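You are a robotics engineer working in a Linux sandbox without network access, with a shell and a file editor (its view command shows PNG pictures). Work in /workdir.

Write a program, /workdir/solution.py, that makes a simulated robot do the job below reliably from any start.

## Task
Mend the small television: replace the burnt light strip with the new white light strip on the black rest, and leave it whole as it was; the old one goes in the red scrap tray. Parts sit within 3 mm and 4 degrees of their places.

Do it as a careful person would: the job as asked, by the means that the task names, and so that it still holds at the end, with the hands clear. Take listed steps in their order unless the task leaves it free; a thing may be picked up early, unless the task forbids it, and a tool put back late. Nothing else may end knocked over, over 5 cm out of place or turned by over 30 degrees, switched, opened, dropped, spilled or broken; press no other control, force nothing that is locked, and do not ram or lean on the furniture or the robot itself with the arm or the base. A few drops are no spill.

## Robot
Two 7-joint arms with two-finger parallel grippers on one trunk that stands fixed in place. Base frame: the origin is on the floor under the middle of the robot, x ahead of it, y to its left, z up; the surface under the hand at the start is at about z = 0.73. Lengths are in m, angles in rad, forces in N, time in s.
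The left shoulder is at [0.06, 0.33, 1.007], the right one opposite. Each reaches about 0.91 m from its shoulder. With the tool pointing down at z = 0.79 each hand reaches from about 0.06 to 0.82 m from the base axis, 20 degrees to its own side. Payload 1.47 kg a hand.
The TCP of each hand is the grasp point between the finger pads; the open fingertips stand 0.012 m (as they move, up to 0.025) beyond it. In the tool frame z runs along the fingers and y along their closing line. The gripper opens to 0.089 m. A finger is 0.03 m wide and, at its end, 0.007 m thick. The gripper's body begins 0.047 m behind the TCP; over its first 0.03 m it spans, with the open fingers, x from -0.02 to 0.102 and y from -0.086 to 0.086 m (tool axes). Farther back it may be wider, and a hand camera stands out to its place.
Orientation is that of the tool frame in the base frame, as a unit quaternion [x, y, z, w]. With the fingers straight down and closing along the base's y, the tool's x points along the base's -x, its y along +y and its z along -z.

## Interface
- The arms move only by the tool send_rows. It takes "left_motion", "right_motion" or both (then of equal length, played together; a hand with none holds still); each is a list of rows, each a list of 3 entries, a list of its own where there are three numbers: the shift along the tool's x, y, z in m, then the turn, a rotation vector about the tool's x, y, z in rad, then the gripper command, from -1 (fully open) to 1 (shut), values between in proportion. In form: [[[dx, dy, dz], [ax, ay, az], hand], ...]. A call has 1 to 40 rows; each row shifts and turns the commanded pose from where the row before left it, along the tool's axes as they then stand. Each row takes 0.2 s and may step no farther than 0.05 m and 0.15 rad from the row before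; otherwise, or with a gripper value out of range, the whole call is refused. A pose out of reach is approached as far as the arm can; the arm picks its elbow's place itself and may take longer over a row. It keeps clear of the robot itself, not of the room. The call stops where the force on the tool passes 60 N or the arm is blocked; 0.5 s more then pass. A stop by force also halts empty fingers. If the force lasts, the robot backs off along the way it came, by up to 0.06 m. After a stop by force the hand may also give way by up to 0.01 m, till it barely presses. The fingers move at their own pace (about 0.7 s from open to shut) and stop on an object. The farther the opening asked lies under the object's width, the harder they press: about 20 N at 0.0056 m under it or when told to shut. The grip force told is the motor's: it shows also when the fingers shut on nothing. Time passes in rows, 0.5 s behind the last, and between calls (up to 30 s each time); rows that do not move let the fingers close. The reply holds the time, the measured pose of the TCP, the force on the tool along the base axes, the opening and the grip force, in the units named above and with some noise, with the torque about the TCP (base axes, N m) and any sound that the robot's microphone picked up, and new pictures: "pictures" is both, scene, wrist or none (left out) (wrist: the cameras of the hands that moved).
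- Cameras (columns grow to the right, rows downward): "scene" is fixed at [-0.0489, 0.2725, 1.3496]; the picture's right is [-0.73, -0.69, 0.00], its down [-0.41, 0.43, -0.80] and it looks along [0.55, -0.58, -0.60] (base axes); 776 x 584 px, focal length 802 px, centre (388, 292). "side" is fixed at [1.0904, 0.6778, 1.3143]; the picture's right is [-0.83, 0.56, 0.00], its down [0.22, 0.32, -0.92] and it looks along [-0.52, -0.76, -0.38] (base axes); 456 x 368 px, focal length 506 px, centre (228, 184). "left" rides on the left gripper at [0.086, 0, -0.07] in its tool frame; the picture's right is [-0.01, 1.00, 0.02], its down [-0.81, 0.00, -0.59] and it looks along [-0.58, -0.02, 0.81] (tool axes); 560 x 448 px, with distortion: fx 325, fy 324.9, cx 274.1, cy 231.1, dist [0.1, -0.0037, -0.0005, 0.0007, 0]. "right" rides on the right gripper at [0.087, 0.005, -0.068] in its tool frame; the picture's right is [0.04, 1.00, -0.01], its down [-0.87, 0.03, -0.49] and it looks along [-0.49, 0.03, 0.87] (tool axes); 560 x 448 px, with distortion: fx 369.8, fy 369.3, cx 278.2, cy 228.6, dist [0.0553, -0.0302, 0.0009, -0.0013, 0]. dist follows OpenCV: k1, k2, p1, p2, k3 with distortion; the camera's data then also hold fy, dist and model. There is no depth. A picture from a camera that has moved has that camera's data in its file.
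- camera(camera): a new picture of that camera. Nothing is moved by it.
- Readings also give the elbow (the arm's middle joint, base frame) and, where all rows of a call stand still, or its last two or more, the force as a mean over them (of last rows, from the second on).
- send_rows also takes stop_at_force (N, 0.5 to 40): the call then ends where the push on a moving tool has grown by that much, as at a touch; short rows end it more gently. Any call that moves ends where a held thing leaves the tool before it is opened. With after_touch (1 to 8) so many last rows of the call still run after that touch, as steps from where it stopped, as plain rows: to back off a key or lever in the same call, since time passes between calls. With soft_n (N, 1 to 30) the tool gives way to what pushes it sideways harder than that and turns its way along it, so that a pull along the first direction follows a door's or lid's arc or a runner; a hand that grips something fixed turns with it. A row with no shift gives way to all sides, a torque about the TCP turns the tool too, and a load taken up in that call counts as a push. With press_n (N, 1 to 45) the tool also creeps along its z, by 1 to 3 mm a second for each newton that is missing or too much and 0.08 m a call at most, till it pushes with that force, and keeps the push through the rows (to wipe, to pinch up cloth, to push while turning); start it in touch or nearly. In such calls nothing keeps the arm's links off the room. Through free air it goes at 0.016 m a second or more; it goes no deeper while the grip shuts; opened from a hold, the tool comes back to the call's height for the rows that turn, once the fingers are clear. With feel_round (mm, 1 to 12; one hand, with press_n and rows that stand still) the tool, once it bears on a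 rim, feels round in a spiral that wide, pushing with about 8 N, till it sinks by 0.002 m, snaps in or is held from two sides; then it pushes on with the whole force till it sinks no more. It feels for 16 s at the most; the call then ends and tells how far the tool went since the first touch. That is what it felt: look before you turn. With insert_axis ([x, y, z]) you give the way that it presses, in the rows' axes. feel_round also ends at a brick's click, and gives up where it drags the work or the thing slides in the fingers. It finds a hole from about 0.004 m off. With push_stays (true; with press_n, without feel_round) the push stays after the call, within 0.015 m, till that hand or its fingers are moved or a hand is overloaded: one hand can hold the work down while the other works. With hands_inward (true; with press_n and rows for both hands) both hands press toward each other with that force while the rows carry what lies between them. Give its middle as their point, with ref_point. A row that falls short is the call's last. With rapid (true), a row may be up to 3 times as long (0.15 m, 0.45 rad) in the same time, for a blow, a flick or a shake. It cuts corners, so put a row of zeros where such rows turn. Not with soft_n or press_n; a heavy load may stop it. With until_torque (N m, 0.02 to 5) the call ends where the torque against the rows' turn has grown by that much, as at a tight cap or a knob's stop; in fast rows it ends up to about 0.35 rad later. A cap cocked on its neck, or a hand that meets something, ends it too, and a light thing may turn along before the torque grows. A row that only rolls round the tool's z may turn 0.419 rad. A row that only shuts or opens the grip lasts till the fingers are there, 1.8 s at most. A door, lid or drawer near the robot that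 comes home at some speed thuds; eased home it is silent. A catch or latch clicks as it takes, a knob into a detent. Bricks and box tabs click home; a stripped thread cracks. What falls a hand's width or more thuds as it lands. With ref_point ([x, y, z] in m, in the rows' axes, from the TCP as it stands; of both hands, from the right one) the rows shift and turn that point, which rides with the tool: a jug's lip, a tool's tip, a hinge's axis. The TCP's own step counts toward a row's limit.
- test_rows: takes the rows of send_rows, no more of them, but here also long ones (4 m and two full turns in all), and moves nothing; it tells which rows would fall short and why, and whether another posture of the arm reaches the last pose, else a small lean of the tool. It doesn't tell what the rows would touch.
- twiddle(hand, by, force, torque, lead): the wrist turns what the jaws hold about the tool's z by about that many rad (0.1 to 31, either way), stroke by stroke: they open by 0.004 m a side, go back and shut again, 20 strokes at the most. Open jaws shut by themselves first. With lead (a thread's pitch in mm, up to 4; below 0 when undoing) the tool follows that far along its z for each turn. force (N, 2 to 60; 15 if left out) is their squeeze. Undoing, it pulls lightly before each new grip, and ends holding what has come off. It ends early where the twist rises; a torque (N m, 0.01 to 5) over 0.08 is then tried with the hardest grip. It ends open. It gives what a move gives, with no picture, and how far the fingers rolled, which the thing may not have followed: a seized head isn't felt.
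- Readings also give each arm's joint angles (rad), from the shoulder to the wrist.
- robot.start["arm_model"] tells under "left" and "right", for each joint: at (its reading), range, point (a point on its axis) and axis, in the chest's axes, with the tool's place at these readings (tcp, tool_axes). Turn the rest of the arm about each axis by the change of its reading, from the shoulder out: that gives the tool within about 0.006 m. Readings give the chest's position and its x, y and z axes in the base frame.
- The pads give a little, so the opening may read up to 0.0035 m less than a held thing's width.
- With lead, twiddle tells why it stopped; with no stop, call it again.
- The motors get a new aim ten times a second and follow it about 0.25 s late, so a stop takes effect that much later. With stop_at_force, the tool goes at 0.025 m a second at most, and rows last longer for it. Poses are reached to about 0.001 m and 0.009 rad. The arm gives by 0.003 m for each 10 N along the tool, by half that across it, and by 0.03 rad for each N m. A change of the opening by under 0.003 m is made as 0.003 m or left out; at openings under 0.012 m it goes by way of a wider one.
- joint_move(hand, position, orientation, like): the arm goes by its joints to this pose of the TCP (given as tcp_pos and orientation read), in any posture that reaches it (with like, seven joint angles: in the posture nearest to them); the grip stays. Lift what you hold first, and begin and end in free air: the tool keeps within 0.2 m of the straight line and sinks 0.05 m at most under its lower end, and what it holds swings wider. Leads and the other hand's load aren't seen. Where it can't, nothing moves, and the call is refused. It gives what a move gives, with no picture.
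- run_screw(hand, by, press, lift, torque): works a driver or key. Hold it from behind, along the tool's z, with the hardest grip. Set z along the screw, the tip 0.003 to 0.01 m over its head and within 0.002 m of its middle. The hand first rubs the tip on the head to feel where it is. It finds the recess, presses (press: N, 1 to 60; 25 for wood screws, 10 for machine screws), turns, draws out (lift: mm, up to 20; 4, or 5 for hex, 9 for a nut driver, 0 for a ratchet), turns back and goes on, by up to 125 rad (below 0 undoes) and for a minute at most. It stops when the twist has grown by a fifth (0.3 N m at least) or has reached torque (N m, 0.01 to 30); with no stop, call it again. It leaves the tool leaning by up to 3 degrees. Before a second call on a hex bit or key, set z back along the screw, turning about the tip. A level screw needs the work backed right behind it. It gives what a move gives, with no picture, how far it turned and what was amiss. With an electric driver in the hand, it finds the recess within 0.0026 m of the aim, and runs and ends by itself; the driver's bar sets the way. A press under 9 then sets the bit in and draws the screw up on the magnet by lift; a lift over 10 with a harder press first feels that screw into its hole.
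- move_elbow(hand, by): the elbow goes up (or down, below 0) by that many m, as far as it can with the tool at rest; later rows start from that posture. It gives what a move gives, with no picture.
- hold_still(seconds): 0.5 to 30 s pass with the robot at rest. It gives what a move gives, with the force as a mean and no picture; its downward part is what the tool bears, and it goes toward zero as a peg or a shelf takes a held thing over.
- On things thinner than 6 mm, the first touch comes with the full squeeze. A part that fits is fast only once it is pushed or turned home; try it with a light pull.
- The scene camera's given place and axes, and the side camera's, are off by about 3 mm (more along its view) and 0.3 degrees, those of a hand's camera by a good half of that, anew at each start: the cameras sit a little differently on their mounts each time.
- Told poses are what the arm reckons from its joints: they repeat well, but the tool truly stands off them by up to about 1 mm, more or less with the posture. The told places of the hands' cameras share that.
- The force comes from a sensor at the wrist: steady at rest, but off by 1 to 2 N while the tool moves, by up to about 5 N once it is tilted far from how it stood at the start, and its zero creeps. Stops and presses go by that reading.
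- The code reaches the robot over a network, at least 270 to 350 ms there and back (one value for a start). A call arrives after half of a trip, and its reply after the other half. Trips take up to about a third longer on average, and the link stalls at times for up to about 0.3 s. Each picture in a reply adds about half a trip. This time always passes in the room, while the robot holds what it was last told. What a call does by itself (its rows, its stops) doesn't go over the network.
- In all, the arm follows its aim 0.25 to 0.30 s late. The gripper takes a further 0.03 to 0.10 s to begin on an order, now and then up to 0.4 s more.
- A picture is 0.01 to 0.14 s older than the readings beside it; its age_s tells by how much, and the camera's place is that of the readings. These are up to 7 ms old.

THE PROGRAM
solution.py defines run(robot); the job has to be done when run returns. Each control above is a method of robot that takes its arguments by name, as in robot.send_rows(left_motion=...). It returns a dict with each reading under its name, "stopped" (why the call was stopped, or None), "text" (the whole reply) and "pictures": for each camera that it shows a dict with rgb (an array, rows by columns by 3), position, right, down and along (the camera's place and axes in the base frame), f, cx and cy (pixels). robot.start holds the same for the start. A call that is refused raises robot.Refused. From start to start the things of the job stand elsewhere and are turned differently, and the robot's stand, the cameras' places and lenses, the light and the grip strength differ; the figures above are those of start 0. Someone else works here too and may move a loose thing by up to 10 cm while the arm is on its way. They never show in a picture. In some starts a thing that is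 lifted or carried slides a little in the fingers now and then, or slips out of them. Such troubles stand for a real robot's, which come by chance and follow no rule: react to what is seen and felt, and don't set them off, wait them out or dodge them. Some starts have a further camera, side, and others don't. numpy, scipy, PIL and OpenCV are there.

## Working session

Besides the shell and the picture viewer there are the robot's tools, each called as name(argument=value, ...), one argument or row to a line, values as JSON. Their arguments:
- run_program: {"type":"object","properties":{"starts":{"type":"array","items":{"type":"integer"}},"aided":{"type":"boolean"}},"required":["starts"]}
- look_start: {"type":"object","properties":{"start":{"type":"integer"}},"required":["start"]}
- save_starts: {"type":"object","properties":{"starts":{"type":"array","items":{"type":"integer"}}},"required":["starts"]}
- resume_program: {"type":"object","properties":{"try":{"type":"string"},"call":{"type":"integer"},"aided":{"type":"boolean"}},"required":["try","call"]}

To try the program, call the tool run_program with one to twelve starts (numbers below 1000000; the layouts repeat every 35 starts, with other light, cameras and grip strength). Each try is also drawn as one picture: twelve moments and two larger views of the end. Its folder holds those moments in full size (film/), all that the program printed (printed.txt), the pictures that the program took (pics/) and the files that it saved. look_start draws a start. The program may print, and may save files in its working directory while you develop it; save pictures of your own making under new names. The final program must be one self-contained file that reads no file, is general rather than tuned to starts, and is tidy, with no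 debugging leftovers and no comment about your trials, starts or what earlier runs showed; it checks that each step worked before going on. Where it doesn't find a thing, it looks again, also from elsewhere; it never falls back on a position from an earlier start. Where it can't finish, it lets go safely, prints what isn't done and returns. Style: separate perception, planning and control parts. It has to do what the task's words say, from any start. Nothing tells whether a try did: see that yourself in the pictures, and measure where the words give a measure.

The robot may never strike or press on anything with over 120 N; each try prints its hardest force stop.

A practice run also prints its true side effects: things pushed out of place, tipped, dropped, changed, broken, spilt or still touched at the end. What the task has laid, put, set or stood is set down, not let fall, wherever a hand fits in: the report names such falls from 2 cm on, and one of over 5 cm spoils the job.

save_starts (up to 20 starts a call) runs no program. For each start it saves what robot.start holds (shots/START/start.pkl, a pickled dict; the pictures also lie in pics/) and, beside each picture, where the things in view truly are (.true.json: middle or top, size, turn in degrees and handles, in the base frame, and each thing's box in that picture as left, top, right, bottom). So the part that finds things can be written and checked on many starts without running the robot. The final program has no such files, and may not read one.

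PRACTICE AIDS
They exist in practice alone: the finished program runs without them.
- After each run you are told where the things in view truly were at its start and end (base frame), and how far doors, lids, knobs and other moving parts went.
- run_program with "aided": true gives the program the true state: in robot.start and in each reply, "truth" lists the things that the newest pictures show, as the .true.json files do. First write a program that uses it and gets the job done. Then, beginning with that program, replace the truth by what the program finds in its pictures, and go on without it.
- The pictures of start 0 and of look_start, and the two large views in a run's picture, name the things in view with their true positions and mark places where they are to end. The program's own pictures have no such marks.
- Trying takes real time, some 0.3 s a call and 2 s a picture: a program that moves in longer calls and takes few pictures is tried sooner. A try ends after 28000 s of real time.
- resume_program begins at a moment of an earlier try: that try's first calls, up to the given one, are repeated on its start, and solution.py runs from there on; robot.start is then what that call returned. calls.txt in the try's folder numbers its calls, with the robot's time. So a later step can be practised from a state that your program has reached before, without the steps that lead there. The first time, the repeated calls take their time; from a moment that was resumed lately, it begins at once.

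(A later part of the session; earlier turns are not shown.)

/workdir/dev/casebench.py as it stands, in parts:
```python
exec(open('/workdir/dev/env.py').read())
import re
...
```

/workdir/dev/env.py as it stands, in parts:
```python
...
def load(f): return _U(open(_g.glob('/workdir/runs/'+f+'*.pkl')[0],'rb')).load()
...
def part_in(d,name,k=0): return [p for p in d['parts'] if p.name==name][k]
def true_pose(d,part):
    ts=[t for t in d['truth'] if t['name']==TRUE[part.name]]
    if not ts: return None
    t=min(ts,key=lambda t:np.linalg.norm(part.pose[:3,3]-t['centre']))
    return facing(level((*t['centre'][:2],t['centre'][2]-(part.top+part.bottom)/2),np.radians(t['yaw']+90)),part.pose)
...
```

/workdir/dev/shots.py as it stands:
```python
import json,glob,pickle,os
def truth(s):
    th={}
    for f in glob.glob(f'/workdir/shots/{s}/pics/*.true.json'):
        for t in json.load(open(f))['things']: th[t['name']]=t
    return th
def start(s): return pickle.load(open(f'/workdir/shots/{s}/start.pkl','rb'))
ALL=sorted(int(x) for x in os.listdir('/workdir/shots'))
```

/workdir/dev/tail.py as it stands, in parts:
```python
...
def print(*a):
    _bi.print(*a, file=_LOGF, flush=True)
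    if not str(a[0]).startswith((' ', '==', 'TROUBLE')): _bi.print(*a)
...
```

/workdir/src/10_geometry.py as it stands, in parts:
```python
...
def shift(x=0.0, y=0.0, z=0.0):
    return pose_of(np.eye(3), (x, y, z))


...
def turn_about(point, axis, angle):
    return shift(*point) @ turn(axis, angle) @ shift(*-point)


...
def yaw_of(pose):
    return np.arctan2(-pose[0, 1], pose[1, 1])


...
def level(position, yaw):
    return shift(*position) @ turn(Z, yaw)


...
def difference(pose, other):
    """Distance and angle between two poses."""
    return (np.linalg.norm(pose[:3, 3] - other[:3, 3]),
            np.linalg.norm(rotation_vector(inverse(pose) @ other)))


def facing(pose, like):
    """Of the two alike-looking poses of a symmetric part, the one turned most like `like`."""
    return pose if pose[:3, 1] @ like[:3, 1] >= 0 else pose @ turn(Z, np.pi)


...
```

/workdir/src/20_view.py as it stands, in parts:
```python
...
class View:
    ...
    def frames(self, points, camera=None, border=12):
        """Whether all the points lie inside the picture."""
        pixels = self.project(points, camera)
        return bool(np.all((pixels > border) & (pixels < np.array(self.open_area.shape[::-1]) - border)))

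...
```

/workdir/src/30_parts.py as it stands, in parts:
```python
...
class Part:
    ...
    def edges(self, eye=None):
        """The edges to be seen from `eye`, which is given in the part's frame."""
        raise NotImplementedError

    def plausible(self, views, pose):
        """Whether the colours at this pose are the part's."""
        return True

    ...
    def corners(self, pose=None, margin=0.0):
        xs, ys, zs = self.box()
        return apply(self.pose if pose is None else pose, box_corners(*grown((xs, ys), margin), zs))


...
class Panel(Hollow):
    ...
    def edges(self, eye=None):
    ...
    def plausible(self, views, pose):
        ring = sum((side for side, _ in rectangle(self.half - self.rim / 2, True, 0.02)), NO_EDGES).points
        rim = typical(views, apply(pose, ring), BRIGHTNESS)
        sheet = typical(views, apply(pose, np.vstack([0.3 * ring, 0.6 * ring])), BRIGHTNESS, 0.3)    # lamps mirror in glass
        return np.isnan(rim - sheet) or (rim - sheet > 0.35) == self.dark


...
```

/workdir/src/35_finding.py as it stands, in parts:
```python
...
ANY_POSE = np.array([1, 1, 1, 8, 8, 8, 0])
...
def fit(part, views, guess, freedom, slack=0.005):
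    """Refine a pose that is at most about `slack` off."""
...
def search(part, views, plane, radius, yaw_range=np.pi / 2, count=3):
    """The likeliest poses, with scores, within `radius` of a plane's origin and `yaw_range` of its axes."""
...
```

```bash
cd /workdir && cat src/70_job.py; cat build.py dev/tail.py dev/env.py dev/sub.py dev/r.sh
```

```text
# =============================================================================
# The job
# =============================================================================

ATTEMPTS = 5    # at each step


class Repair(Worker):
    """Each step can be begun again from wherever a failed attempt has left the parts."""

    def __init__(self, robot):
        super().__init__(robot)
        self.survey = [View(picture, self.hands.tool(name), FULL_OPENING, self.hands.mount_errors[name])
                       if name in HANDS else View(picture) for name, picture in robot.start["pictures"].items()]
        self.latched = True
        self.side = None    # of the burnt strip

    def steps(self):
        return [("find the television", self.find_set),
                ("find the new strip and the scrap tray", self.find_loose_parts),
                ("take off the screen", self.take_off_screen),
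                ("take off the diffuser", self.take_off_diffuser),
                ("tell which strip is burnt", self.find_burnt_strip),
                ("pull the first post", functools.partial(self.pull_post, 1)),
                ("pull the second post", functools.partial(self.pull_post, -1)),
                ("put the burnt strip in the scrap tray", self.scrap_old_strip),
                ("fit the new strip", self.fit_new_strip),
                ("press on the first post", functools.partial(self.refit_post, 1)),
                ("press on the second post", functools.partial(self.refit_post, -1)),
                ("put back the diffuser", self.refit_diffuser),
                ("put back the screen", self.refit_screen),
                ("click the screen home", self.click_screen)]

    # --- Surveying ---

    def find_set(self):
        sightings = [spot_screen(view, shift(0.55, 0, 0.79), 0.6) for view in self.survey]
        if not any(sightings):
            self.look_round()
            raise Trouble("no camera shows it")
        rough = max(filter(None, sightings), key=lambda sighting: sighting.support * sighting.share)
        self.use(Bench(rough.pose, rough.growth), self.survey)
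        hand, tool = self.choose_view(self.bench.screen.corners(margin=0.04))
        views = [self.look_from(hand, tool)]
        aside = self.planner.sidestep(hand, self.bench.screen.corners(margin=0.015))
        if aside is not None:
            views.append(self.look_from(hand, aside))
        exact = measure_screen(views, rough.pose) if aside is not None else None
        if exact is None:
            self.survey = views + [self.look("scene")]
            self.vain_eyes.append(views[0].eye)
            raise Trouble("it can't be measured from here")
        self.survey += views + [self.look("scene")]
        self.use(Bench(exact.pose, exact.growth), self.survey)

    def look_round(self):
        """Begin the survey afresh, with both hands a little higher and turned."""
        for hand in HANDS:
            unwinding = np.sign(self.hands.joints(hand)[6]) * SIDE[hand]
            self.hands.move(hand, raised(self.hands.aims[hand], 0.02) @ turn(Z, 0.8 * unwinding))
        self.survey = [self.look(camera) for camera in ("scene", *HANDS)]

    def find_loose_parts(self):
        bench = self.bench
        for part, rest_height in ((bench.new_strip, 0.012), (bench.tray, 0.0)):
            near = raised(bench.on_table(part, bench.case.pose @ shift(-0.1)), rest_height)
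            for views in ([view for view in self.survey if view.tool is not None], self.survey[:1]):
                if part.pose is None:
                    part.pose = self.scan(part, views, near, 0.4)
            if part.pose is None:
                self.locate(part)

    # --- Taking apart ---

    def take_off_screen(self):
        bench, screen = self.bench, self.bench.screen
        if self.latched:
            self.unlatch_screen()
        elif bench.diffuser.pose is not None:    # the screen may have dragged it along
            view = self.view_of(bench.diffuser.corners(margin=0.05))
            view.hide(screen.corners(margin=0.01))
            self.track(bench.diffuser, view, radius=0.08)
        for side in (1, -1):
            if not self.planner.parking(screen):
                beside = bench.on_table(screen, bench.case.pose @ shift(-0.05, side * 0.3))
                self.survey.append(self.view_of(screen.corners(beside, margin=0.04)))
                self.use(bench, self.survey)
        _, _, place = self.pick(screen, lambda: self.planner.parking(screen))
        if overlap(screen.corners(), bench.case.corners()):
            self.latched = not self.lift_off()
            if self.latched:
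                raise Trouble("its catch still holds")
            bench.put_in_set(bench.diffuser, shift(z=bench.diffuser.seat_height))
        self.set_down(place)

    def unlatch_screen(self):
        screen = self.bench.screen
        hand, _, prop, outward = required(self.planner.pry(), "the hands can't get at it")
        self.travel(OTHER[hand], screen.pose @ approach_to(prop, outward)[0], 0.0)
        _, _, prop, outward = self.pick(screen, self.planner.pry)
        self.latched = not self.pry(prop, outward)
        self.let_go()
        if self.latched:
            raise Trouble("its catch doesn't let go")

    def take_off_diffuser(self):
        diffuser = self.bench.diffuser
        self.inspect(self.bench.screen)
        _, _, place = self.pick(diffuser, lambda: self.planner.parking(diffuser))
        self.set_down(place)

    def find_burnt_strip(self):
        bench, case = self.bench, self.bench.case
        view = self.view_of(case.corners(margin=0.015))
        if not self.track(case, view):
            self.locate(case)
        redness = {side: bench.old_strip.shade([view], case.pose @ case.seat(side), REDNESS) for side in (-1, 1)}
        self.side = max(redness, key=redness.get)
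        if not redness[self.side] > redness[-self.side] + 0.1:
            self.vain_eyes.append(view.eye)
            raise Trouble("both strips look alike from here")
        bench.put_in_set(bench.old_strip, case.seat(self.side))
        for (side, end), post in bench.posts.items():
            bench.put_in_set(post, case.pin(side, end))

    def pull_post(self, end):
        case, post = self.bench.case, self.bench.posts[self.side, end]
        self.pick(post, lambda: self.planner.grip(post, case.pose @ case.lane(end)))
        if not self.twist_off():
            raise Trouble("it doesn't come off")
        hand = self.set_down(case.pose @ case.lane(end))
        if not self.track(case, self.look(hand)):    # the twisting may have turned it
            self.inspect(case)
        self.bench.put_in_set(post, inverse(case.pose) @ post.pose)

    def scrap_old_strip(self):
        strip, tray = self.bench.old_strip, self.bench.tray

        def place():
            return facing(raised(tray.pose, -tray.depth - strip.bottom), strip.pose)

        if self.is_scrapped():
            return
        hand, _ = self.pick(strip, lambda: self.planner.grip(strip, place()))
        self.bench.case.filled_seats = (-self.side,)
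        self.carry(place())
        view = self.look(hand)
        view.hide(strip.corners(margin=0.003))
        if not self.track(tray, view, partly=True):
            self.locate(tray)
        self.set_down(place())
        if not self.is_scrapped():
            raise Trouble("it doesn't lie in the tray")

    def is_scrapped(self):
        strip, tray = self.bench.old_strip, self.bench.tray
        self.inspect(tray)
        if strip not in self.bench.in_set:
            self.inspect(strip)
        return tray.covers(strip.corners()) and strip.corners()[:, 2].max() < tray.pose[2, 3] + 0.003

    # --- Putting together ---

    def fit_new_strip(self):
        strip, case = self.bench.new_strip, self.bench.case
        seat = case.seat(self.side)
        strip.pose = facing(strip.pose, case.pose)
        strip.outline_shows = not overlap(strip.corners(), case.corners())
        self.inspect(case)
        hand, _ = self.pick(strip, lambda: self.planner.grip(strip, case.pose @ seat))
        with self.or_put_back():
            self.carry(case.pose @ seat)
            strip.outline_shows = False
            self.see_held(self.look(hand))
            self.insert(seat, case.pin_height, slack=0.0025, camera=hand)
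        self.leave_in_seat(seat, hand)
        case.filled_seats = (-1, 1)

    def refit_post(self, end):
        case, post = self.bench.case, self.bench.posts[self.side, end]
        pin = case.pin(self.side, end)
        if post.covers((case.pose @ pin)[:3, 3]):
            self.pull_post(end)
        hand, _ = self.pick(post, lambda: self.planner.grip(post, case.pose @ pin))
        with self.or_put_back():
            self.carry(case.pose @ pin)
            self.insert(pin, case.pin_height, slack=case.pin_height - 0.0008)
            clicked = self.press(hand, post.pose[:3, 3], most_force=11.0, twists=TWISTS)
            self.check_hold()
            if not clicked:
                raise Trouble("it doesn't click")
        self.release()
        self.bench.put_in_set(post, pin)

    def refit_diffuser(self):
        diffuser = self.bench.diffuser
        if not self.is_seated(diffuser, or_else=self.take_off_diffuser):
            self.refit_panel(diffuser, self.bench.case, diffuser.seat_height, slack=0.002)

    def refit_screen(self):
        screen, diffuser = self.bench.screen, self.bench.diffuser
        if not self.is_seated(screen, or_else=self.take_off_screen):
            self.refit_panel(screen, diffuser, screen.seat_height - diffuser.seat_height, slack=0.004)

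    def is_seated(self, panel, or_else):
        """Whether a panel lies in its seat. If it lies amiss on the case, `or_else` is done."""
        case, seat = self.bench.case, shift(z=panel.seat_height)
        if overlap(panel.corners(), case.corners()):
            self.inspect(panel)
            if lies_at(panel, case.pose @ seat):
                self.bench.put_in_set(panel, seat)
                return True
            or_else()
        return False

    def refit_panel(self, panel, base, height, slack):
        """Lay a panel into its seat, at this height on a base. The other hand's camera sees first the base and then
        the held panel from one and the same pose, so that its errors drop out."""
        planned = raised(base.pose, height)
        hand, grip = required(self.planner.grip(panel, planned), f"no hand can get at the {panel.name}")
        self.travel(hand, raised(panel.pose @ grip, HOVER), open_width(panel))
        both = np.vstack([base.corners(margin=0.005), panel.corners(raised(planned, 0.025), margin=0.005)])
        carrying = self.planner.carry_room(hand, panel, grip, [planned, raised(planned, 0.03)])
        watcher, lookout = self.choose_view(both, [OTHER[hand]], carrying)
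        if not self.track(base, self.look_from(watcher, lookout)):
            self.locate(base)
        place = raised(level(base.pose[:3, 3], yaw_of(base.pose)), height)
        if difference(place, planned)[0] > 0.012:
            raise Trouble(f"the {base.name} has been moved")
        seat = inverse(self.bench.case.pose) @ place
        self.pick(panel, lambda: self.planner.grip(panel, place, hands=[hand]))
        with self.or_put_back():
            self.carry(place)
            self.see_held(self.look_from(watcher, lookout))
            self.insert(seat, -panel.bottom - height, slack, watcher)
        self.leave_in_seat(seat, watcher)

    def click_screen(self):
        screen = self.bench.screen
        hand, pose = self.hover(screen, lambda: self.planner.fingertip_on(screen, -screen.depth * Z), 0.0)
        target = screen.pose @ pose
        self.go(hand, raised(target, 0.014))
        clicked = self.hands.touch(hand, raised(target, -0.008)) and self.press(hand, screen.pose[:3, 3], most_force=50.0)
        self.go(hand, raised(target, HOVER))
        if not clicked:
            raise Trouble("its catch doesn't take")


def run(robot):
    repair = Repair(robot)
    steps = repair.steps()
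    for index, (name, step) in enumerate(steps):
        repair.vain_eyes.clear()
        for _ in range(ATTEMPTS):
            try:
                step()
                break
            except (Trouble, robot.Refused) as trouble:
                print(f"Couldn't {name}: {trouble}.")
                repair.stand_back()
        else:
            print("Not done:", "; ".join(name for name, _ in steps[index:]))
            return
    repair.stand_back()
"""build.py [final] | [resume RUN STEP [CALL]] [stop STEP] [extra FILE]"""
import sys,glob,re
a=sys.argv[1:]
s='\n\n\n'.join(open(f).read().strip('\n') for f in sorted(glob.glob('/workdir/src/*.py')))+'\n'
if 'final' not in a:
    res=None
    if 'resume' in a:
        i=a.index('resume'); run,step=a[i+1],int(a[i+2])
        call=int(a[i+3]) if len(a)>i+3 and a[i+3].isdigit() else min(int(re.findall(r'_(\d+)\.pkl',f)[0]) for f in glob.glob(f'/workdir/runs/{run}/state{step}_*.pkl'))
        res=(run,step,call); print(res)
    if 'extra' in a: s+=open(a[a.index('extra')+1]).read()
    s+=f"\nRESUME={res}\nSTOP={int(a[a.index('stop')+1]) if 'stop' in a else None}\n"+open('/workdir/dev/tail.py').read()
open('/workdir/solution.py','w').write(s)


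# ----------------------------------------------------------------- development only
import pickle as _pk, time as _time, traceback as _tb
np.set_printoptions(suppress=True, precision=4, linewidth=200)
import builtins as _bi
_LOGF = open('log.txt', 'w')
def print(*a):
    _bi.print(*a, file=_LOGF, flush=True)
    if not str(a[0]).startswith((' ', '==', 'TROUBLE')): _bi.print(*a)
class _Log:
    def __init__(s, robot, n=0):
        s._r = robot; s.start = robot.start; s.Refused = robot.Refused; s.n = n; s.truth = []; s.t = 0
    def __getattr__(s, name):
        f = getattr(s._r, name)
        def call(**kw):
            try: rep = f(**kw)
            except s.Refused as e:
                print('   REFUSED', name, e); raise
            s.n += 1
            if rep.get('truth') and name == 'camera': s.truth = rep['truth']
            if name != 'camera':
                h = kw.get('hand') or ('left' if 'left_motion' in kw else 'right'); s.t = rep['time_s']
                extra = [l[:150] for l in rep['text'].split('\n') if not l.startswith(('left_', 'right_', 'chest', 'time_s')) and 'joints allow' not in l]
                extra = [('touch' if 'changed by as much' in l else l) for l in extra]
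                print('  %d %s %s%s t%.0f p%s F%s w%.4f q3=%.2f q7=%.2f %s' % (s.n, name[:5], h[0], len(kw.get(h + '_motion', [])) or '', rep['time_s'], rep[h + '_tcp_pos'],
                      rep.get(h + '_mean force', rep[h + '_ft_force']), rep[h + '_gripper_width'], rep[h + '_joint angles'][2], rep[h + '_joint angles'][6], extra or ''))
                if 'left_motion' in kw and 'right_motion' in kw: print('          r p%s F%s w%.4f' % (rep['right_tcp_pos'], rep.get('right_mean force', rep['right_ft_force']), rep['right_gripper_width']))
            return rep
        return call
class _P(_pk.Pickler):
    def persistent_id(s, o):
        if isinstance(o, _Log): return 'robot'
        if isinstance(o, type) and globals().get(o.__name__) is o and o.__module__ == __name__: return o.__name__
class _U(_pk.Unpickler):
    def persistent_load(s, k): return _L if k == 'robot' else globals()[k]
View.__getstate__ = lambda s: {**s.__dict__, 'rgb': s.rgb.astype(np.uint8), '_channels': {}}
def _setstate(s, d): s.__dict__.update(d); s.rgb = s.rgb.astype(np.float32)
View.__setstate__ = _setstate
def _dump(o, name):
    with open(name, 'wb') as f: _P(f).dump(o)
_look = Worker.look
def _look2(s, camera):
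    v = _look(s, camera); v.n = _L.n; print('  %d look %s' % (_L.n, camera))
    b = s.bench
    _dump(dict(view=v, truth=_L.truth, parts=b.placed_parts() if b else []), 'v%03d.pkl' % _L.n); return v
Worker.look = _look2
_TRUE = {'screen': 'silver-framed screen', 'diffuser': 'white diffuser panel', 'case': 'small television case', 'burnt strip': 'burnt light strip',
         'new strip': 'white light strip', 'post': 'blue support post', 'scrap tray': 'red scrap tray'}
_best = best_sighting
def best_sighting(part, views, guesses, freedom, slack=0.005, least_share=0.6, partly=False):
    s = _best(part, views, guesses, freedom, slack, least_share, partly); ok = s is not None
    if not ok and guesses: s = max((fit(part, views, g, freedom, slack) for g in guesses), key=lambda s: s.support * s.share)
    if s:
        mid = apply(s.pose, (0, 0, (part.top + part.bottom) / 2)); err = ''
        ts = [t for t in _L.truth if t['name'] == _TRUE[part.name]]
        if ts:
            t = min(ts, key=lambda t: np.linalg.norm(mid - t['centre']))
            err = 'ERR %s %.1f' % (((mid - t['centre']) * 1000).round(1), (np.degrees(yaw_of(s.pose)) - t['yaw']) % 180 - 90)
        print('     %s %s %s %s size %.4f n%d %.2f moved %s %s' % ('saw' if ok else 'MISSED', part.name, s.pose[:3, 3], np.degrees([yaw_of(s.pose), s.pose[2, 0], s.pose[2, 1]]).round(1),
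              s.growth * part.scale, s.support, s.share, ((s.pose[:3, 3] - guesses[0][:3, 3]) * 1000).round(1), err))
    return s if ok else None
_lower = Worker.lower
def _lower2(s, goal):
    name = s.hold.part.name; r = _lower(s, goal); print('     short %s %.1f' % (name, 1000 * r)); return r
Worker.lower = _lower2
_run, _steps, _Repair = run, Repair.steps, Repair
def run(robot):
    global _L
    _L = _Log(robot, RESUME[2] if RESUME else 0)
    def steps(s):
        def wrap(i, name, step):
            def go():
                print('== step %d %s: call %d t%.0f cpu %.0f' % (i, name, _L.n, _L.t, _time.process_time()))
                if i: _dump(s, 'state%d_%d.pkl' % (i, _L.n))
                if i == STOP: raise SystemExit
                try: step()
                except Trouble as e:
                    print('TROUBLE', name, '->', e); raise
            return name, go
        return [wrap(i, *x) for i, x in enumerate(_steps(s))][RESUME[1] if RESUME else 0:]
    Repair.steps = steps
    if RESUME:
        old = _U(open('/workdir/runs/%s/state%d_%d.pkl' % RESUME, 'rb')).load()
        Repair.__init__ = lambda s, robot: s.__dict__.update(old.__dict__)
    try: _run(_L)
    except SystemExit: pass
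    print('END call %d t%.0f cpu %.0f' % (_L.n, _L.t, _time.process_time()))
import glob as _g,sys,pickle,time
for _f in sorted(_g.glob('/workdir/src/[1-9]*.py')): exec(compile(open(_f).read(),_f,'exec'))
sys.path.insert(0,'/workdir/dev')
import shots
np.set_printoptions(suppress=True,precision=4,linewidth=170)
def tool_of(d,h): return pose_of(Rotation.from_quat(d[h+'_orientation']).as_matrix(),d[h+'_tcp_pos'])
_M={}
def mount(s,h):
    if (s,h) not in _M:
        d=shots.start(s); _M[s,h]=measure_mount_error([d['pictures'][h]],[tool_of(d,h)])[0]
    return _M[s,h]
def oldview(f,h='right',s=0):
    d=pickle.load(open('/workdir/runs/'+f+'.pkl','rb'))
    return View(d['pic'],tool_of(d['read'],h),d['read'][h+'_gripper_width'],mount(s,h))
def draw(v,part,pose,name,k=2):
    im=cv2.resize(v.rgb.astype(np.uint8)[:,:,::-1],None,fx=k,fy=k,interpolation=cv2.INTER_CUBIC)
    e=part.edges(apply(np.linalg.inv(pose),v.eye))
    for p in v.project(apply(pose,e.points)): cv2.circle(im,tuple(np.rint((p+0.5)*k-0.5).astype(int).tolist()),1,(0,0,255),-1)
    cv2.imwrite(name,im)
def rep(tag,s): print(tag,s.pose[:3,3],np.degrees([yaw_of(s.pose),s.pose[2,0],s.pose[2,1]]).round(2),round(s.growth,4),s.support,round(s.share,2))
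class _U(pickle.Unpickler):
    def persistent_load(s,k): return None if k=='robot' else globals()[k]
def _setstate(s,d): s.__dict__.update(d); s.rgb=s.rgb.astype(np.float32)
View.__setstate__=_setstate
def load(f): return _U(open(_g.glob('/workdir/runs/'+f+'*.pkl')[0],'rb')).load()
TRUE={'screen':'silver-framed screen','diffuser':'white diffuser panel','case':'small television case','burnt strip':'burnt light strip','new strip':'white light strip','post':'blue support post','scrap tray':'red scrap tray'}
def part_in(d,name,k=0): return [p for p in d['parts'] if p.name==name][k]
def true_pose(d,part):
    ts=[t for t in d['truth'] if t['name']==TRUE[part.name]]
    if not ts: return None
    t=min(ts,key=lambda t:np.linalg.norm(part.pose[:3,3]-t['centre']))
    return facing(level((*t['centre'][:2],t['centre'][2]-(part.top+part.bottom)/2),np.radians(t['yaw']+90)),part.pose)
def mont(ims,out,cols=3):
    while len(ims)%cols: ims.append(np.zeros_like(ims[0]))
    cv2.imwrite(out,np.vstack([np.hstack(ims[i:i+cols]) for i in range(0,len(ims),cols)]))
def pic(v,part=None,pose=None,k=1):
    im=cv2.resize(v.rgb.astype(np.uint8)[:,:,::-1],None,fx=k,fy=k,interpolation=cv2.INTER_CUBIC)
    if part is not None and pose is not None:
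        e=part.edges(apply(np.linalg.inv(pose),v.eye))
        for p in v.project(apply(pose,e.points)): cv2.circle(im,tuple(np.rint((p+0.5)*k-0.5).astype(int).tolist()),1,(0,255,0),-1)
    return im
def picview(f,s,h=None,opening=0.0149):
    import json
    p=json.load(open('/workdir/runs/'+f+'.json')); p['rgb']=cv2.imread('/workdir/runs/'+f+'.png')[:,:,::-1]
    if h is None: return View(p)
    d=shots.start(s); m=inverse(tool_of(d,h))@View(d['pictures'][h]).camera
    return View(p,View(p).camera@inverse(m),opening,mount(s,h))
def masked(v,part=None,pose=None):
    im=pic(v,part,pose); im[v.open_area==0]=im[v.open_area==0]*np.array([0.6,0.6,1.0]); return im
def sub(f,a,b):
    f='/workdir/'+f
    s=open(f).read(); assert s.count(a)==1,(f,a,s.count(a)); open(f,'w').write(s.replace(a,b))

G='src/10_geometry.py'; V='src/20_view.py'; T='src/30_parts.py'; F='src/35_finding.py'; P='src/40_planning.py'; C='src/50_control.py'; S='src/60_skills.py'; J='src/70_job.py'
def cut(f,a,b,new):
    s=open('/workdir/'+f).read(); i=s.index(a); j=s.index(b,i) if b else len(s); open('/workdir/'+f,'w').write(s[:i]+new+s[j:])
for d in /workdir/runs/$1_*; do echo "## $(basename $d) $(tail -1 $d/log.txt | cut -c1-150)"; grep -E "TROUBLE|MISSED|leant|REFUSED|thud|left the|slid|slip|crack|Traceback" $d/log.txt | cut -c1-${W:-190} | head -${N:-12}; grep "short" $d/log.txt | awk '{printf "%s %s, ", substr($2,1,3), $NF}'; echo; done
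```

```bash
cd /workdir && grep -n "== step\|TROUBLE\|left the" runs/040_start29/log.txt | head -30; awk '/== step 2/{f=1} f' runs/040_start29/log.txt | sed -n 45,110p | cut -c1-220
```

```text
1:== step 0 find the television: call 0 t0 cpu 1
14:== step 1 find the new strip and the scrap tray: call 5 t14 cpu 8
18:== step 2 take off the screen: call 5 t14 cpu 15
66:  42 send_ l5 t100 p[0.5564, 0.0057, 0.8075] F[-0.3, 0.07, 0.16] w0.0000 q3=0.11 q7=-0.85 ['stopped in row 5 (left hand): the held thing left the tool; the commanded pose is now the measured one']
75:TROUBLE take off the screen -> the screen isn't between the fingers
79:== step 2 take off the screen: call 52 t119 cpu 24
115:TROUBLE take off the screen -> the screen is nowhere to be seen
118:== step 2 take off the screen: call 75 t171 cpu 44
144:TROUBLE take off the screen -> the screen is nowhere to be seen
147:== step 2 take off the screen: call 92 t218 cpu 61
173:TROUBLE take off the screen -> the screen is nowhere to be seen
176:== step 2 take off the screen: call 109 t262 cpu 77
202:TROUBLE take off the screen -> the screen is nowhere to be seen
  38 send_ l17 t94 p[0.5573, 0.0065, 0.7997] F[-0.3, 0.0, 0.2] w0.0348 q3=0.12 q7=-0.86 ['touch']
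  39 send_ l1 t95 p[0.5573, 0.0063, 0.8007] F[-0.2, -0.1, 0.0] w0.0348 q3=0.12 q7=-0.86 
  40 send_ l2 t97 p[0.5573, 0.0062, 0.8006] F[-0.09, -0.1, -0.05] w0.0132 q3=0.12 q7=-0.86 
  41 send_ l5 t98 p[0.5568, 0.0058, 0.8038] F[-0.08, 0.08, -1.94] w0.0132 q3=0.11 q7=-0.85 
  42 send_ l5 t100 p[0.5564, 0.0057, 0.8075] F[-0.3, 0.07, 0.16] w0.0000 q3=0.11 q7=-0.85 ['stopped in row 5 (left hand): the held thing left the tool; the commanded pose is now the measured one']
  43 send_ l5 t102 p[0.5574, 0.0064, 0.8098] F[-0.11, 0.04, -0.16] w0.0000 q3=0.11 q7=-0.85 
  44 send_ l5 t104 p[0.5565, 0.0064, 0.8137] F[-0.14, 0.05, 0.0] w0.0000 q3=0.11 q7=-0.85 
  45 send_ l5 t106 p[0.5564, 0.0062, 0.8165] F[-0.15, 0.12, -0.08] w0.0000 q3=0.12 q7=-0.85 
  46 send_ l5 t108 p[0.5563, 0.0063, 0.8195] F[0.0, 0.1, -0.01] w0.0000 q3=0.12 q7=-0.85 
  47 send_ l5 t109 p[0.5562, 0.0064, 0.8222] F[0.04, 0.08, -0.27] w0.0000 q3=0.12 q7=-0.85 
  48 send_ l5 t111 p[0.557, 0.0068, 0.8252] F[-0.18, 0.0, -0.04] w0.0000 q3=0.12 q7=-0.85 
  49 send_ l2 t113 p[0.557, 0.0069, 0.8251] F[-0.18, -0.03, -0.03] w0.0348 q3=0.12 q7=-0.85 
  50 send_ l3 t114 p[0.5567, 0.0062, 0.8857] F[-0.1, 0.0, 0.2] w0.0348 q3=0.13 q7=-0.86 
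TROUBLE take off the screen -> the screen isn't between the fingers
Couldn't take off the screen: the screen isn't between the fingers.
  51 joint l t116 p[0.3597, 0.3222, 1.063] F[-0.3, 0.0, -0.1] w0.0348 q3=-0.01 q7=-1.56 
  52 send_ r7 t119 p[0.3588, -0.3392, 1.0628] F[-0.3, 0.2, -0.1] w0.0348 q3=-0.27 q7=1.74 
== step 2 take off the screen: call 52 t119 cpu 24
  53 joint l t126 p[0.5571, 0.0058, 0.8847] F[0.2, 0.1, 0.2] w0.0348 q3=0.02 q7=-0.89 
  54 look left
     MISSED screen [0.631  0.0129 0.8042] [4.4 4.7 3.3] size 0.9564 n63 0.15 moved [ 0.5  1.  -4.8] ERR [ 0.1  3.8 21.4] 0.4
     MISSED screen [ 0.6339 -0.0225  0.8006] [4.3 2.2 5.5] size 0.9564 n72 0.47 moved [ 1.2 -7.  -8.5] ERR [  2.4 -31.2  17.8] 0.3
  55 joint l t131 p[0.5124, 0.0283, 1.067] F[-0.1, 0.2, 0.0] w0.0348 q3=0.04 q7=1.14 
  56 look left
     saw screen [0.6278 0.0205 0.8123] [ 4.5  0.3 -0.6] size 0.9564 n94 0.52 moved [ 5.6 -0.8  3.3] ERR [-4.1 10.4 29.4] 0.5
  57 send_ l3 t134 p[0.5271, 0.0345, 0.9973] F[-0.2, -0.2, -0.1] w0.0348 q3=0.02 q7=1.29 
  58 look left
     saw screen [0.5976 0.0475 0.8118] [-85.    6.2  -1.7] size 0.9564 n97 0.64 moved [-12.5  26.   -0.5] ERR [-34.7  36.   29.1] -89.0
  59 joint l t138 p[0.5909, 0.1219, 0.8814] F[-0.5, 0.2, 0.1] w0.0348 q3=0.05 q7=0.36 
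  60 look left
     MISSED screen [0.5955 0.0442 0.8101] [-85.4   5.4  -1.8] size 0.9564 n58 0.36 moved [-2.1 -3.3 -1.8] ERR [-36.9  32.9  27.3] -89.4
     MISSED screen [0.608  0.055  0.8047] [-86.1   4.3   0.5] size 0.9564 n73 0.38 moved [-11.3  -2.   -7.2] ERR [-23.8  44.   21.9] 89.9
  61 joint l t142 p[0.6141, 0.171, 1.0941] F[-0.3, 0.0, 0.0] w0.0348 q3=0.04 q7=-1.68 
  62 look left
     saw screen [0.629  0.0207 0.7904] [ 3.6 -1.9 -4.1] size 0.9564 n121 0.69 moved [ 50.5  42.5 -21.5] ERR [-3.4  9.7  7.5] -0.4
  63 send_ l8 t150 p[0.5985, 0.3964, 0.9409] F[0.1, -0.2, 0.2] w0.0348 q3=-0.10 q7=-2.29 
  64 look left
     saw screen [0.5707 0.0854 0.8051] [-83.6  -6.8   1.7] size 0.9564 n116 0.62 moved [-1.1  0.2 -6.8] ERR [-61.1  77.1  22.3] -87.6
  65 send_ l6 t153 p[0.6314, 0.2031, 0.9086] F[-0.1, 0.8, 0.0] w0.0348 q3=0.08 q7=-2.22 
  66 look left
     MISSED screen [0.6069 0.0413 0.809 ] [ 4.5 -0.2  1.4] size 0.9564 n126 0.54 moved [63.2  6.7  3.9] ERR [-25.2  31.6  26.1] 0.5
  67 joint l t157 p[0.3512, 0.2944, 1.0087] F[-0.1, 0.2, -0.4] w0.0348 q3=-0.00 q7=-2.12 
  68 look left
     MISSED screen [0.4385 0.1634 0.8099] [-166.3    2.     0.9] size 0.9564 n124 0.30 moved [-5.3 21.2 -1.9] ERR [-194.   153.1   27. ] 9.7
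  69 joint l t160 p[0.7088, 0.3666, 0.9613] F[-0.1, -0.2, 0.1] w0.0348 q3=0.03 q7=-1.95 
  70 look left
     MISSED screen [0.7766 0.0617 0.8126] [-175.7   -1.4    0.8] size 0.9564 n91 0.26 moved [-2.4 21.6  0.7] ERR [144.9  51.5  29.7] 0.3
  71 joint l t164 p[0.3368, 0.1115, 1.0087] F[-0.2, -0.1, 0.0] w0.0348 q3=-0.00 q7=-1.64 
  72 look left
     MISSED screen [0.4678 0.0107 0.8106] [-174.3    2.7   -2. ] size 0.9564 n111 0.29 moved [ 3.2 -5.4 -1.3] ERR [-164.9    1.1   27.7] 1.7
  73 joint l t168 p[0.7742, 0.1917, 0.9622] F[-0.1, -0.1, 0.0] w0.0348 q3=0.02 q7=-1.78 
  74 look left
     MISSED screen [0.7842 0.0551 0.8222] [-175.7   -2.1   -0.3] size 0.9564 n75 0.32 moved [-2.5 49.5 10.4] ERR [152.7  45.2  39.4] 0.3
TROUBLE take off the screen -> the screen is nowhere to be seen
Couldn't take off the screen: the screen is nowhere to be seen.
  75 joint l t171 p[0.3598, 0.3215, 1.0634] F[0.1, 0.2, -0.1] w0.0348 q3=-0.01 q7=-1.57 
== step 2 take off the screen: call 75 t171 cpu 44
  76 joint l t179 p[0.5913, 0.1225, 0.8822] F[0.1, 0.4, 0.4] w0.0348 q3=0.04 q7=0.36 
  77 look left
     MISSED screen [0.5951 0.0441 0.8081] [-85.8   5.2  -3.1] size 0.9564 n66 0.43 moved [-2.5 -3.4 -3.7] ERR [-37.5  32.8  25.3] -89.8
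     MISSED screen [0.556  0.0505 0.8063] [-85.8   4.   -1.3] size 0.9564 n99 0.47 moved [-16.   -2.4  -5.5] ERR [-76.2  39.5  23.5] -89.8
  78 joint l t184 p[0.6144, 0.1707, 1.0936] F[0.1, -0.1, 0.1] w0.0348 q3=0.07 q7=-1.67 
  79 look left
     saw screen [0.6306 0.0103 0.7833] [ 4.5 -0.3  0.5] size 0.9564 n152 0.91 moved [ 52.1  32.2 -28.5] ERR [-1.5  0.4  0.5] 0.5
  80 send_ l8 t192 p[0.5985, 0.3966, 0.9399] F[0.0, -0.2, 0.2] w0.0348 q3=-0.09 q7=-2.29 
  81 look left
```

```bash
cd /workdir && for s in 18 30; do echo "#### $s"; grep -n -B8 -A25 "left the" runs/040_start$s/log.txt | cut -c1-200; done
```

```text
#### 18
243-  172 look right
244-     saw case [0.5904 0.0273 0.7663] [-4.1 -0.  -0. ] size 0.9938 n204 0.95 moved [-1.7 -0.7 -1.3] ERR [-0.6 -0.7 -0.6] -0.1
245-  173 look left
246-     saw diffuser [0.5863 0.3202 0.7762] [70.4 -0.9  0.3] size 0.9938 n114 1.00 moved [0.7 0.  0.2] ERR [ 2.2 -1.   0.8] 0.4
247-  174 send_ l2 t369 p[0.5608, 0.2496, 0.8122] F[0.0, 0.7, 0.3] w0.0308 q3=0.02 q7=-0.20 
248-  175 send_ l17 t373 p[0.5611, 0.2498, 0.7903] F[-0.3, 0.8, 0.5] w0.0308 q3=0.02 q7=-0.20 ['touch']
249-  176 send_ l1 t374 p[0.5611, 0.2498, 0.7915] F[-0.3, 0.8, 0.0] w0.0308 q3=0.02 q7=-0.20 
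250-  177 send_ l2 t376 p[0.5612, 0.2498, 0.7916] F[-0.19, 0.65, 0.14] w0.0088 q3=0.02 q7=-0.20 
251:  178 send_ l17 t378 p[0.5307, 0.2109, 0.8277] F[-0.5, 1.0, -0.1] w0.0000 q3=0.07 q7=-0.30 ['stopped in row 7 (left hand): the held thing left the tool; the commanded pose is now the measured one'
252-  179 send_ l2 t380 p[0.5306, 0.2107, 0.8277] F[-0.3, 0.95, 0.12] w0.0308 q3=0.07 q7=-0.30 
253-  180 send_ l3 t381 p[0.5308, 0.2105, 0.8884] F[0.2, 0.5, 0.3] w0.0308 q3=0.08 q7=-0.30 
254-TROUBLE put back the diffuser -> the diffuser isn't between the fingers
255-Couldn't put back the diffuser: the diffuser isn't between the fingers.
256-  181 send_ l8 t384 p[0.3587, 0.3103, 1.0701] F[-0.2, 0.6, 0.0] w0.0308 q3=0.01 q7=-0.01 
257-  182 joint r t386 p[0.3592, -0.3504, 1.0697] F[0.4, 0.2, -0.1] w0.0296 q3=-0.01 q7=1.57 
258-== step 11 put back the diffuser: call 182 t386 cpu 35
259-  183 joint l t389 p[0.5301, 0.2379, 0.9638] F[-0.4, 0.5, -0.2] w0.0308 q3=0.05 q7=1.32 
260-  184 look left
261-     MISSED diffuser [0.5708 0.2743 0.7748] [57.9 -0.4  0.1] size 0.9938 n33 0.17 moved [ 1.1 -0.4 -0.7] ERR [ -9.2 -33.7  -0.7] -10.1
262-     saw diffuser [0.5794 0.3068 0.7753] [68.1  0.1  0.2] size 0.9938 n180 1.00 moved [ 0.2  3.7 -0.2] ERR [-0.6 -1.2 -0.1] 0.1
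263-  185 send_ l5 t393 p[0.5446, 0.2258, 0.8633] F[-0.3, 0.6, 0.1] w0.0308 q3=0.10 q7=2.22 
264-  186 look left
265-     MISSED screen [0.5816 0.3213 0.7685] [69.9 -6.3 -0.9] size 0.9938 n99 0.27 moved [-3.8  1.1  9.9] ERR [-4.8 -1.3 10.2] -1.1
266-     MISSED screen [0.5753 0.3267 0.7562] [68.7 -1.  -2.4] size 0.9938 n158 0.50 moved [ 2.8  8.2 -2.4] ERR [-10.3   5.2  -2.2] -2.3
267-  187 send_ l3 t396 p[0.5347, 0.2042, 0.9347] F[-0.2, 0.8, -0.3] w0.0308 q3=0.13 q7=2.11 
268-  188 look left
269-     MISSED screen [0.568  0.3104 0.7839] [67.9 -0.9 -4.1] size 0.9938 n154 0.52 moved [-6.8 -7.2 25.3] ERR [-17.1 -11.2  25.5] -3.1
270-  189 joint l t400 p[0.6064, 0.3801, 1.064] F[-0.1, 0.8, -0.3] w0.0308 q3=-0.03 q7=1.08 
271-  190 look left
272-     MISSED screen [0.5827 0.3214 0.7638] [70.  -2.7 -2.4] size 0.9938 n133 0.76 moved [-1.7 -0.9  5.2] ERR [-3.  -0.5  5.4] -1.0
273-  191 joint r t404 p[0.4615, -0.1787, 0.9718] F[0.2, 0.0, -0.3] w0.0296 q3=0.04 q7=1.77 
274-  192 joint r t406 p[0.3071, 0.021, 0.9719] F[0.6, 0.1, 0.1] w0.0296 q3=0.05 q7=1.76 
275-  193 look right
276-     MISSED screen [0.6109 0.0278 0.747 ] [-4.2  1.1 -0.4] size 0.9938 n127 0.95 moved [ 10.2  -0.2 -11.6] ERR [  25.2 -293.3  -11.4] -75.2
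#### 30
50-  33 send_ r5 t97 p[0.6543, -0.1753, 0.8184] F[0.34, -0.29, -1.4] w0.0139 q3=0.00 q7=-1.13 
51-  34 send_ r5 t98 p[0.6544, -0.1758, 0.8214] F[1.0, -0.36, -2.16] w0.0139 q3=0.00 q7=-1.13 
52-  35 send_ r5 t100 p[0.6544, -0.176, 0.8239] F[1.2, -0.49, -2.27] w0.0139 q3=0.00 q7=-1.13 
53-  36 send_ r5 t102 p[0.6548, -0.1762, 0.8266] F[1.59, -0.25, -2.46] w0.0139 q3=0.00 q7=-1.12 
54-  37 send_ r5 t104 p[0.656, -0.1758, 0.8307] F[0.03, 0.0, -2.2] w0.0139 q3=0.00 q7=-1.13 
55-  38 send_ r5 t106 p[0.6557, -0.1759, 0.8328] F[0.09, 0.03, -2.1] w0.0139 q3=0.00 q7=-1.12 
56-  39 send_ r5 t108 p[0.6554, -0.1761, 0.8363] F[0.11, 0.0, -2.24] w0.0139 q3=0.00 q7=-1.12 
57-  40 send_ r5 t110 p[0.6555, -0.1769, 0.8404] F[0.13, -0.01, -2.14] w0.0139 q3=0.00 q7=-1.12 
58:  41 send_ r17 t112 p[0.6393, -0.2277, 0.8607] F[0.3, 0.0, -0.1] w0.0000 q3=-0.11 q7=-0.70 ['stopped in row 9 (right hand): the held thing left the tool; the commanded pose is now the measured one'
59-  42 send_ r2 t114 p[0.6393, -0.2276, 0.8609] F[0.29, 0.05, -0.07] w0.0360 q3=-0.11 q7=-0.70 
60-  43 send_ r3 t115 p[0.6387, -0.2277, 0.9202] F[0.2, -0.2, -0.2] w0.0360 q3=-0.12 q7=-0.67 
61-TROUBLE take off the screen -> the screen isn't between the fingers
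62-Couldn't take off the screen: the screen isn't between the fingers.
63-  44 send_ l1 t116 p[0.7579, 0.0836, 0.8781] F[-1.3, -0.1, 0.9] w0.0000 q3=0.06 q7=-0.21 
64-  45 joint l t119 p[0.3587, 0.3611, 1.075] F[0.1, 0.0, 0.2] w0.0000 q3=-0.01 q7=0.00 
65-  46 joint r t121 p[0.3586, -0.299, 1.0753] F[0.0, 0.1, 0.0] w0.0360 q3=0.00 q7=-0.00 
66-== step 2 take off the screen: call 46 t121 cpu 32
67-  47 joint r t124 p[0.6124, -0.1805, 1.0015] F[2.3, -0.7, -0.2] w0.0360 q3=0.04 q7=0.81 
68-  48 look right
69-     MISSED diffuser [ 0.7339 -0.1769  0.7854] [-17.5   0.2   0.1] size 1.0111 n67 0.69 moved [-2.  -0.3 -0.6] ERR [-1.   1.2 -0.2] -0.5
70-     MISSED diffuser [ 0.7339 -0.1768  0.7853] [-17.5   0.2   0.1] size 1.0111 n65 0.67 moved [ 1.6 -0.3 -0.7] ERR [-1.1  1.2 -0.2] -0.5
71-  49 joint r t151 p[0.6401, -0.2277, 0.8946] F[-0.2, -0.2, 0.0] w0.0360 q3=-0.01 q7=-0.65 
72-  50 look right
73-     MISSED screen [ 0.7093 -0.27    0.8152] [-44.6   0.3  -0.7] size 1.0111 n25 0.26 moved [-0.2 -1.4 -0.1] ERR [ -6.7 -44.2   0.5] -12.6
74-     saw screen [ 0.7025 -0.2357  0.7932] [-30.9   0.7  -3.4] size 1.0111 n83 0.71 moved [ -0.9   9.8 -22.1] ERR [-13.8 -10.5 -21.5] 1.1
75-  51 send_ r3 t157 p[0.6242, -0.2146, 0.8726] F[-0.4, -0.3, -0.1] w0.0360 q3=0.04 q7=-0.87 
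76-  52 look right
77-     saw screen [ 0.7101 -0.2403  0.7954] [-32.3  -0.2  -4. ] size 1.0111 n48 0.97 moved [ 7.6 -4.6  2.2] ERR [ -6.5 -15.1 -19.2] -0.3
78-  53 send_ r2 t158 p[0.6335, -0.2171, 0.8346] F[-0.2, -0.2, 0.3] w0.0360 q3=0.03 q7=-0.85 
79-  54 send_ r17 t160 p[0.633, -0.2171, 0.8292] F[-0.4, 0.1, 0.9] w0.0360 q3=0.03 q7=-0.85 ['touch']
80-TROUBLE take off the screen -> something keeps the fingers from the screen
81-Couldn't take off the screen: something keeps the fingers from the screen.
82-  55 send_ r2 t162 p[0.6325, -0.2174, 0.8803] F[-0.4, -0.2, -0.2] w0.0360 q3=0.03 q7=-0.84 
83-  56 joint r t164 p[0.3586, -0.2995, 1.0759] F[-0.5, 0.0, -0.2] w0.0360 q3=-0.02 q7=-1.56 
```

```bash
cd /workdir && cat > dev/lostset.py <<'EOF'
exec(open('/workdir/dev/env.py').read())
import glob,collections
out=collections.defaultdict(list)
for f in sorted(glob.glob('/workdir/runs/0[34][790]_*/v*.pkl')):
    key=f[len('/workdir/runs/'):-4]
    try: d=load(key)
    except Exception as e: continue
    v=d['view']
    if v.tool is None: continue
    for p in d['parts']:
        if p.name in('screen','diffuser','burnt strip','new strip'):
            t=true_pose(d,p)
            if t is None or not v.frames(p.corners(t,0.005)): continue
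            s=fit(p,[v],t,ANY_POSE,0.004)
            if s.whole and s.share>0.8 and p.plausible([v],s.pose) and s.support>0.55*len(p.edges().points):
                out[p.name].append((key,s.pose,s.support,s.share,float(np.linalg.norm(v.eye-t[:3,3]))))
for k,x in out.items(): print(k,len(x),np.quantile([a[3] for a in x],[0,.1,.5]),np.quantile([a[4] for a in x],[0,.5,1]))
pickle.dump(dict(out),open('/tmp/lostset.pkl','wb'))
EOF
time python dev/lostset.py
```

```text
screen 128 [0.815  0.9376 1.    ] [0.2119 0.3504 0.8075]
burnt strip 80 [0.8333 1.     1.    ] [0.171  0.226  0.5506]
new strip 86 [0.8056 0.9167 1.    ] [0.1953 0.3853 0.6219]
diffuser 58 [0.8155 0.9426 1.    ] [0.2114 0.3843 0.7061]
real	0m18.739s
user	0m17.502s
sys	0m0.920s
```

```bash
cd /workdir && cat > dev/lost.py <<'EOF'
exec(open('/workdir/dev/env.py').read())
import copy
SET=pickle.load(open('/tmp/lostset.pkl','rb'))
def cases(name,n,tilt,seed=0,xy=0.04,yaw=0.4):
    rng=np.random.default_rng(seed)
    L=[a for a in SET[name] if a[4]<0.5]
    for i in rng.permutation(len(L))[:n]:
        key,pose,sup,share,_=L[i]; d=load(key); v=d['view']; p=part_in(d,name)
        a=rng.uniform(0,2*np.pi); ax=np.array([np.cos(a)*0.6,np.sin(a),0]); t=rng.uniform(*tilt)
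        M=turn_about(pose[:3,3],pose[:3,:3]@ax,t)
        v.camera=M@v.camera; true=M@pose
        lying=true[2,3]-rng.uniform(0,0.05)
        near=level((*(true[:2,3]+rng.uniform(-xy,xy,2)),lying+rng.uniform(0,0.05)),yaw_of(true)+rng.uniform(-yaw,yaw))
        yield key,p,v,true,lying,near
def bench(f,names=('screen','diffuser','new strip','burnt strip'),n=16,tilts=((0,0.03),(0.1,0.4)),verbose=True):
    for name in names:
        for tilt in tilts:
            ok=bad=miss=0; t0=time.time()
            for key,p,v,true,lying,near in cases(name,n,tilt):
                s=f(p,v,lying,near)
                if s is None: miss+=1; verbose and print('   miss',key,np.degrees([true[2,0],true[2,1]]).round()); continue
                e=difference(facing(s.pose,true),true)
                if e[0]<0.003 and (e[1]<0.03 or 'strip' in name and np.linalg.norm(np.cross(s.pose[:3,1],true[:3,1]))<0.03): ok+=1
                else: bad+=1; verbose and print('   bad',key,np.degrees([true[2,0],true[2,1]]).round(),round(e[0]*1000,1),round(np.degrees(e[1]),1),s.support,round(s.share,2))
            print(name,tilt,'ok',ok,'bad',bad,'miss',miss,'%.1f s each'%((time.time()-t0)/n),flush=True)
EOF
cat > /tmp/a.py <<'EOF'
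exec(open('/workdir/dev/lost.py').read())
def merit(s): return s.support*s.share*s.whole
def climb(part,views,s,freedom,slack):
    for _ in range(4):
        if s.share>=0.95: break
        t=max((fit(part,views,s.pose@shift(*0.7*slack*way),freedom,slack) for way in (0*X,X,-X,Y,-Y,2*Z,-2*Z)),key=merit)
        if merit(t)<merit(s)*1.02+0.1: break
        s=t
    return s
def f1(part,v,lying,near):
    peaks=[pk for h in lying+np.arange(0.003,0.056,0.013) for pk in search(part,[v],level((*near[:2,3],h),yaw_of(near)),0.08,count=2)]
    gs=[p for _,p in sorted(peaks,key=lambda p:-p[0])[:5]]
    s=max((fit(part,[v],g,ANY_POSE,0.008) for g in gs),key=merit)
    s=climb(part,[v],s,ANY_POSE,0.008)
    return s if s.share>=0.75 and s.support>=part.least_support and part.plausible([v],s.pose) else None
bench(f1)
EOF
python /tmp/a.py
```

```text
screen (0, 0.03) ok 16 bad 0 miss 0 0.4 s each
   miss 040_start29/v100 [-3. 11.]
   miss 039_start15/v004 [-21.   1.]
screen (0.1, 0.4) ok 14 bad 0 miss 2 0.5 s each
diffuser (0, 0.03) ok 16 bad 0 miss 0 0.4 s each
   miss 040_start25/v175 [-10.  10.]
   miss 039_start23/v209 [-9.  8.]
   miss 039_start18/v241 [-10.   7.]
   miss 039_start25/v200 [ 15. -10.]
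   bad 040_start25/v171 [ 4. 12.] 6.1 3.4 209 0.82
   bad 040_start18/v222 [-15.  -1.] 40.2 9.7 160 0.95
   miss 039_start26/v192 [-3. 11.]
   miss 039_start26/v183 [-21.   1.]
   bad 039_start25/v193 [14.  3.] 6.5 3.5 218 0.77
   bad 039_start25/v191 [-5. 11.] 6.7 3.8 207 0.82
diffuser (0.1, 0.4) ok 6 bad 4 miss 6 0.7 s each
   miss 037_start15/v223 [ 1. -0.]
   miss 040_start18/v031 [-0. -0.]
   miss 039_start11/v169 [ 0. -1.]
   miss 040_start18/v056 [1. 0.]
   miss 037_start15/v189 [-1.  0.]
   miss 040_start27/v181 [ 0. -0.]
   miss 037_start15/v171 [-0.  0.]
new strip (0, 0.03) ok 9 bad 0 miss 7 0.7 s each
   miss 039_start15/v013 [-21.   4.]
   bad 037_start16/v175 [4. 8.] 8.6 3.4 84 0.97
   miss 037_start15/v223 [14.  0.]
   miss 040_start18/v031 [3. 4.]
   miss 037_start11/v038 [ 3. 13.]
   bad 039_start26/v060 [-5. 10.] 3.6 3.7 100 0.99
   miss 039_start11/v169 [  2. -13.]
   miss 040_start18/v056 [15.  4.]
   miss 037_start15/v189 [-10.   5.]
   miss 040_start27/v181 [-1.  7.]
   miss 037_start6/v191 [-14.   8.]
   miss 037_start15/v171 [0. 7.]
new strip (0.1, 0.4) ok 4 bad 2 miss 10 0.8 s each
burnt strip (0, 0.03) ok 16 bad 0 miss 0 0.6 s each
   bad 039_start26/v121 [ 5. -6.] 0.3 5.6 48 1.0
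   bad 037_start13/v121 [15. -9.] 0.8 16.1 56 1.0
   miss 037_start8/v091 [ 1. 13.]
   miss 040_start31/v087 [-9. -9.]
   bad 040_start30/v147 [ 3. -8.] 0.4 4.0 56 1.0
   bad 037_start8/v124 [-5.  6.] 0.6 5.2 48 1.0
   bad 037_start16/v120 [6. 5.] 2.5 6.0 56 1.0
   bad 040_start15/v127 [ 5. -9.] 3.3 6.0 48 1.0
   bad 040_start34/v113 [10.  6.] 0.3 10.0 56 1.0
burnt strip (0.1, 0.4) ok 7 bad 7 miss 2 0.6 s each
```

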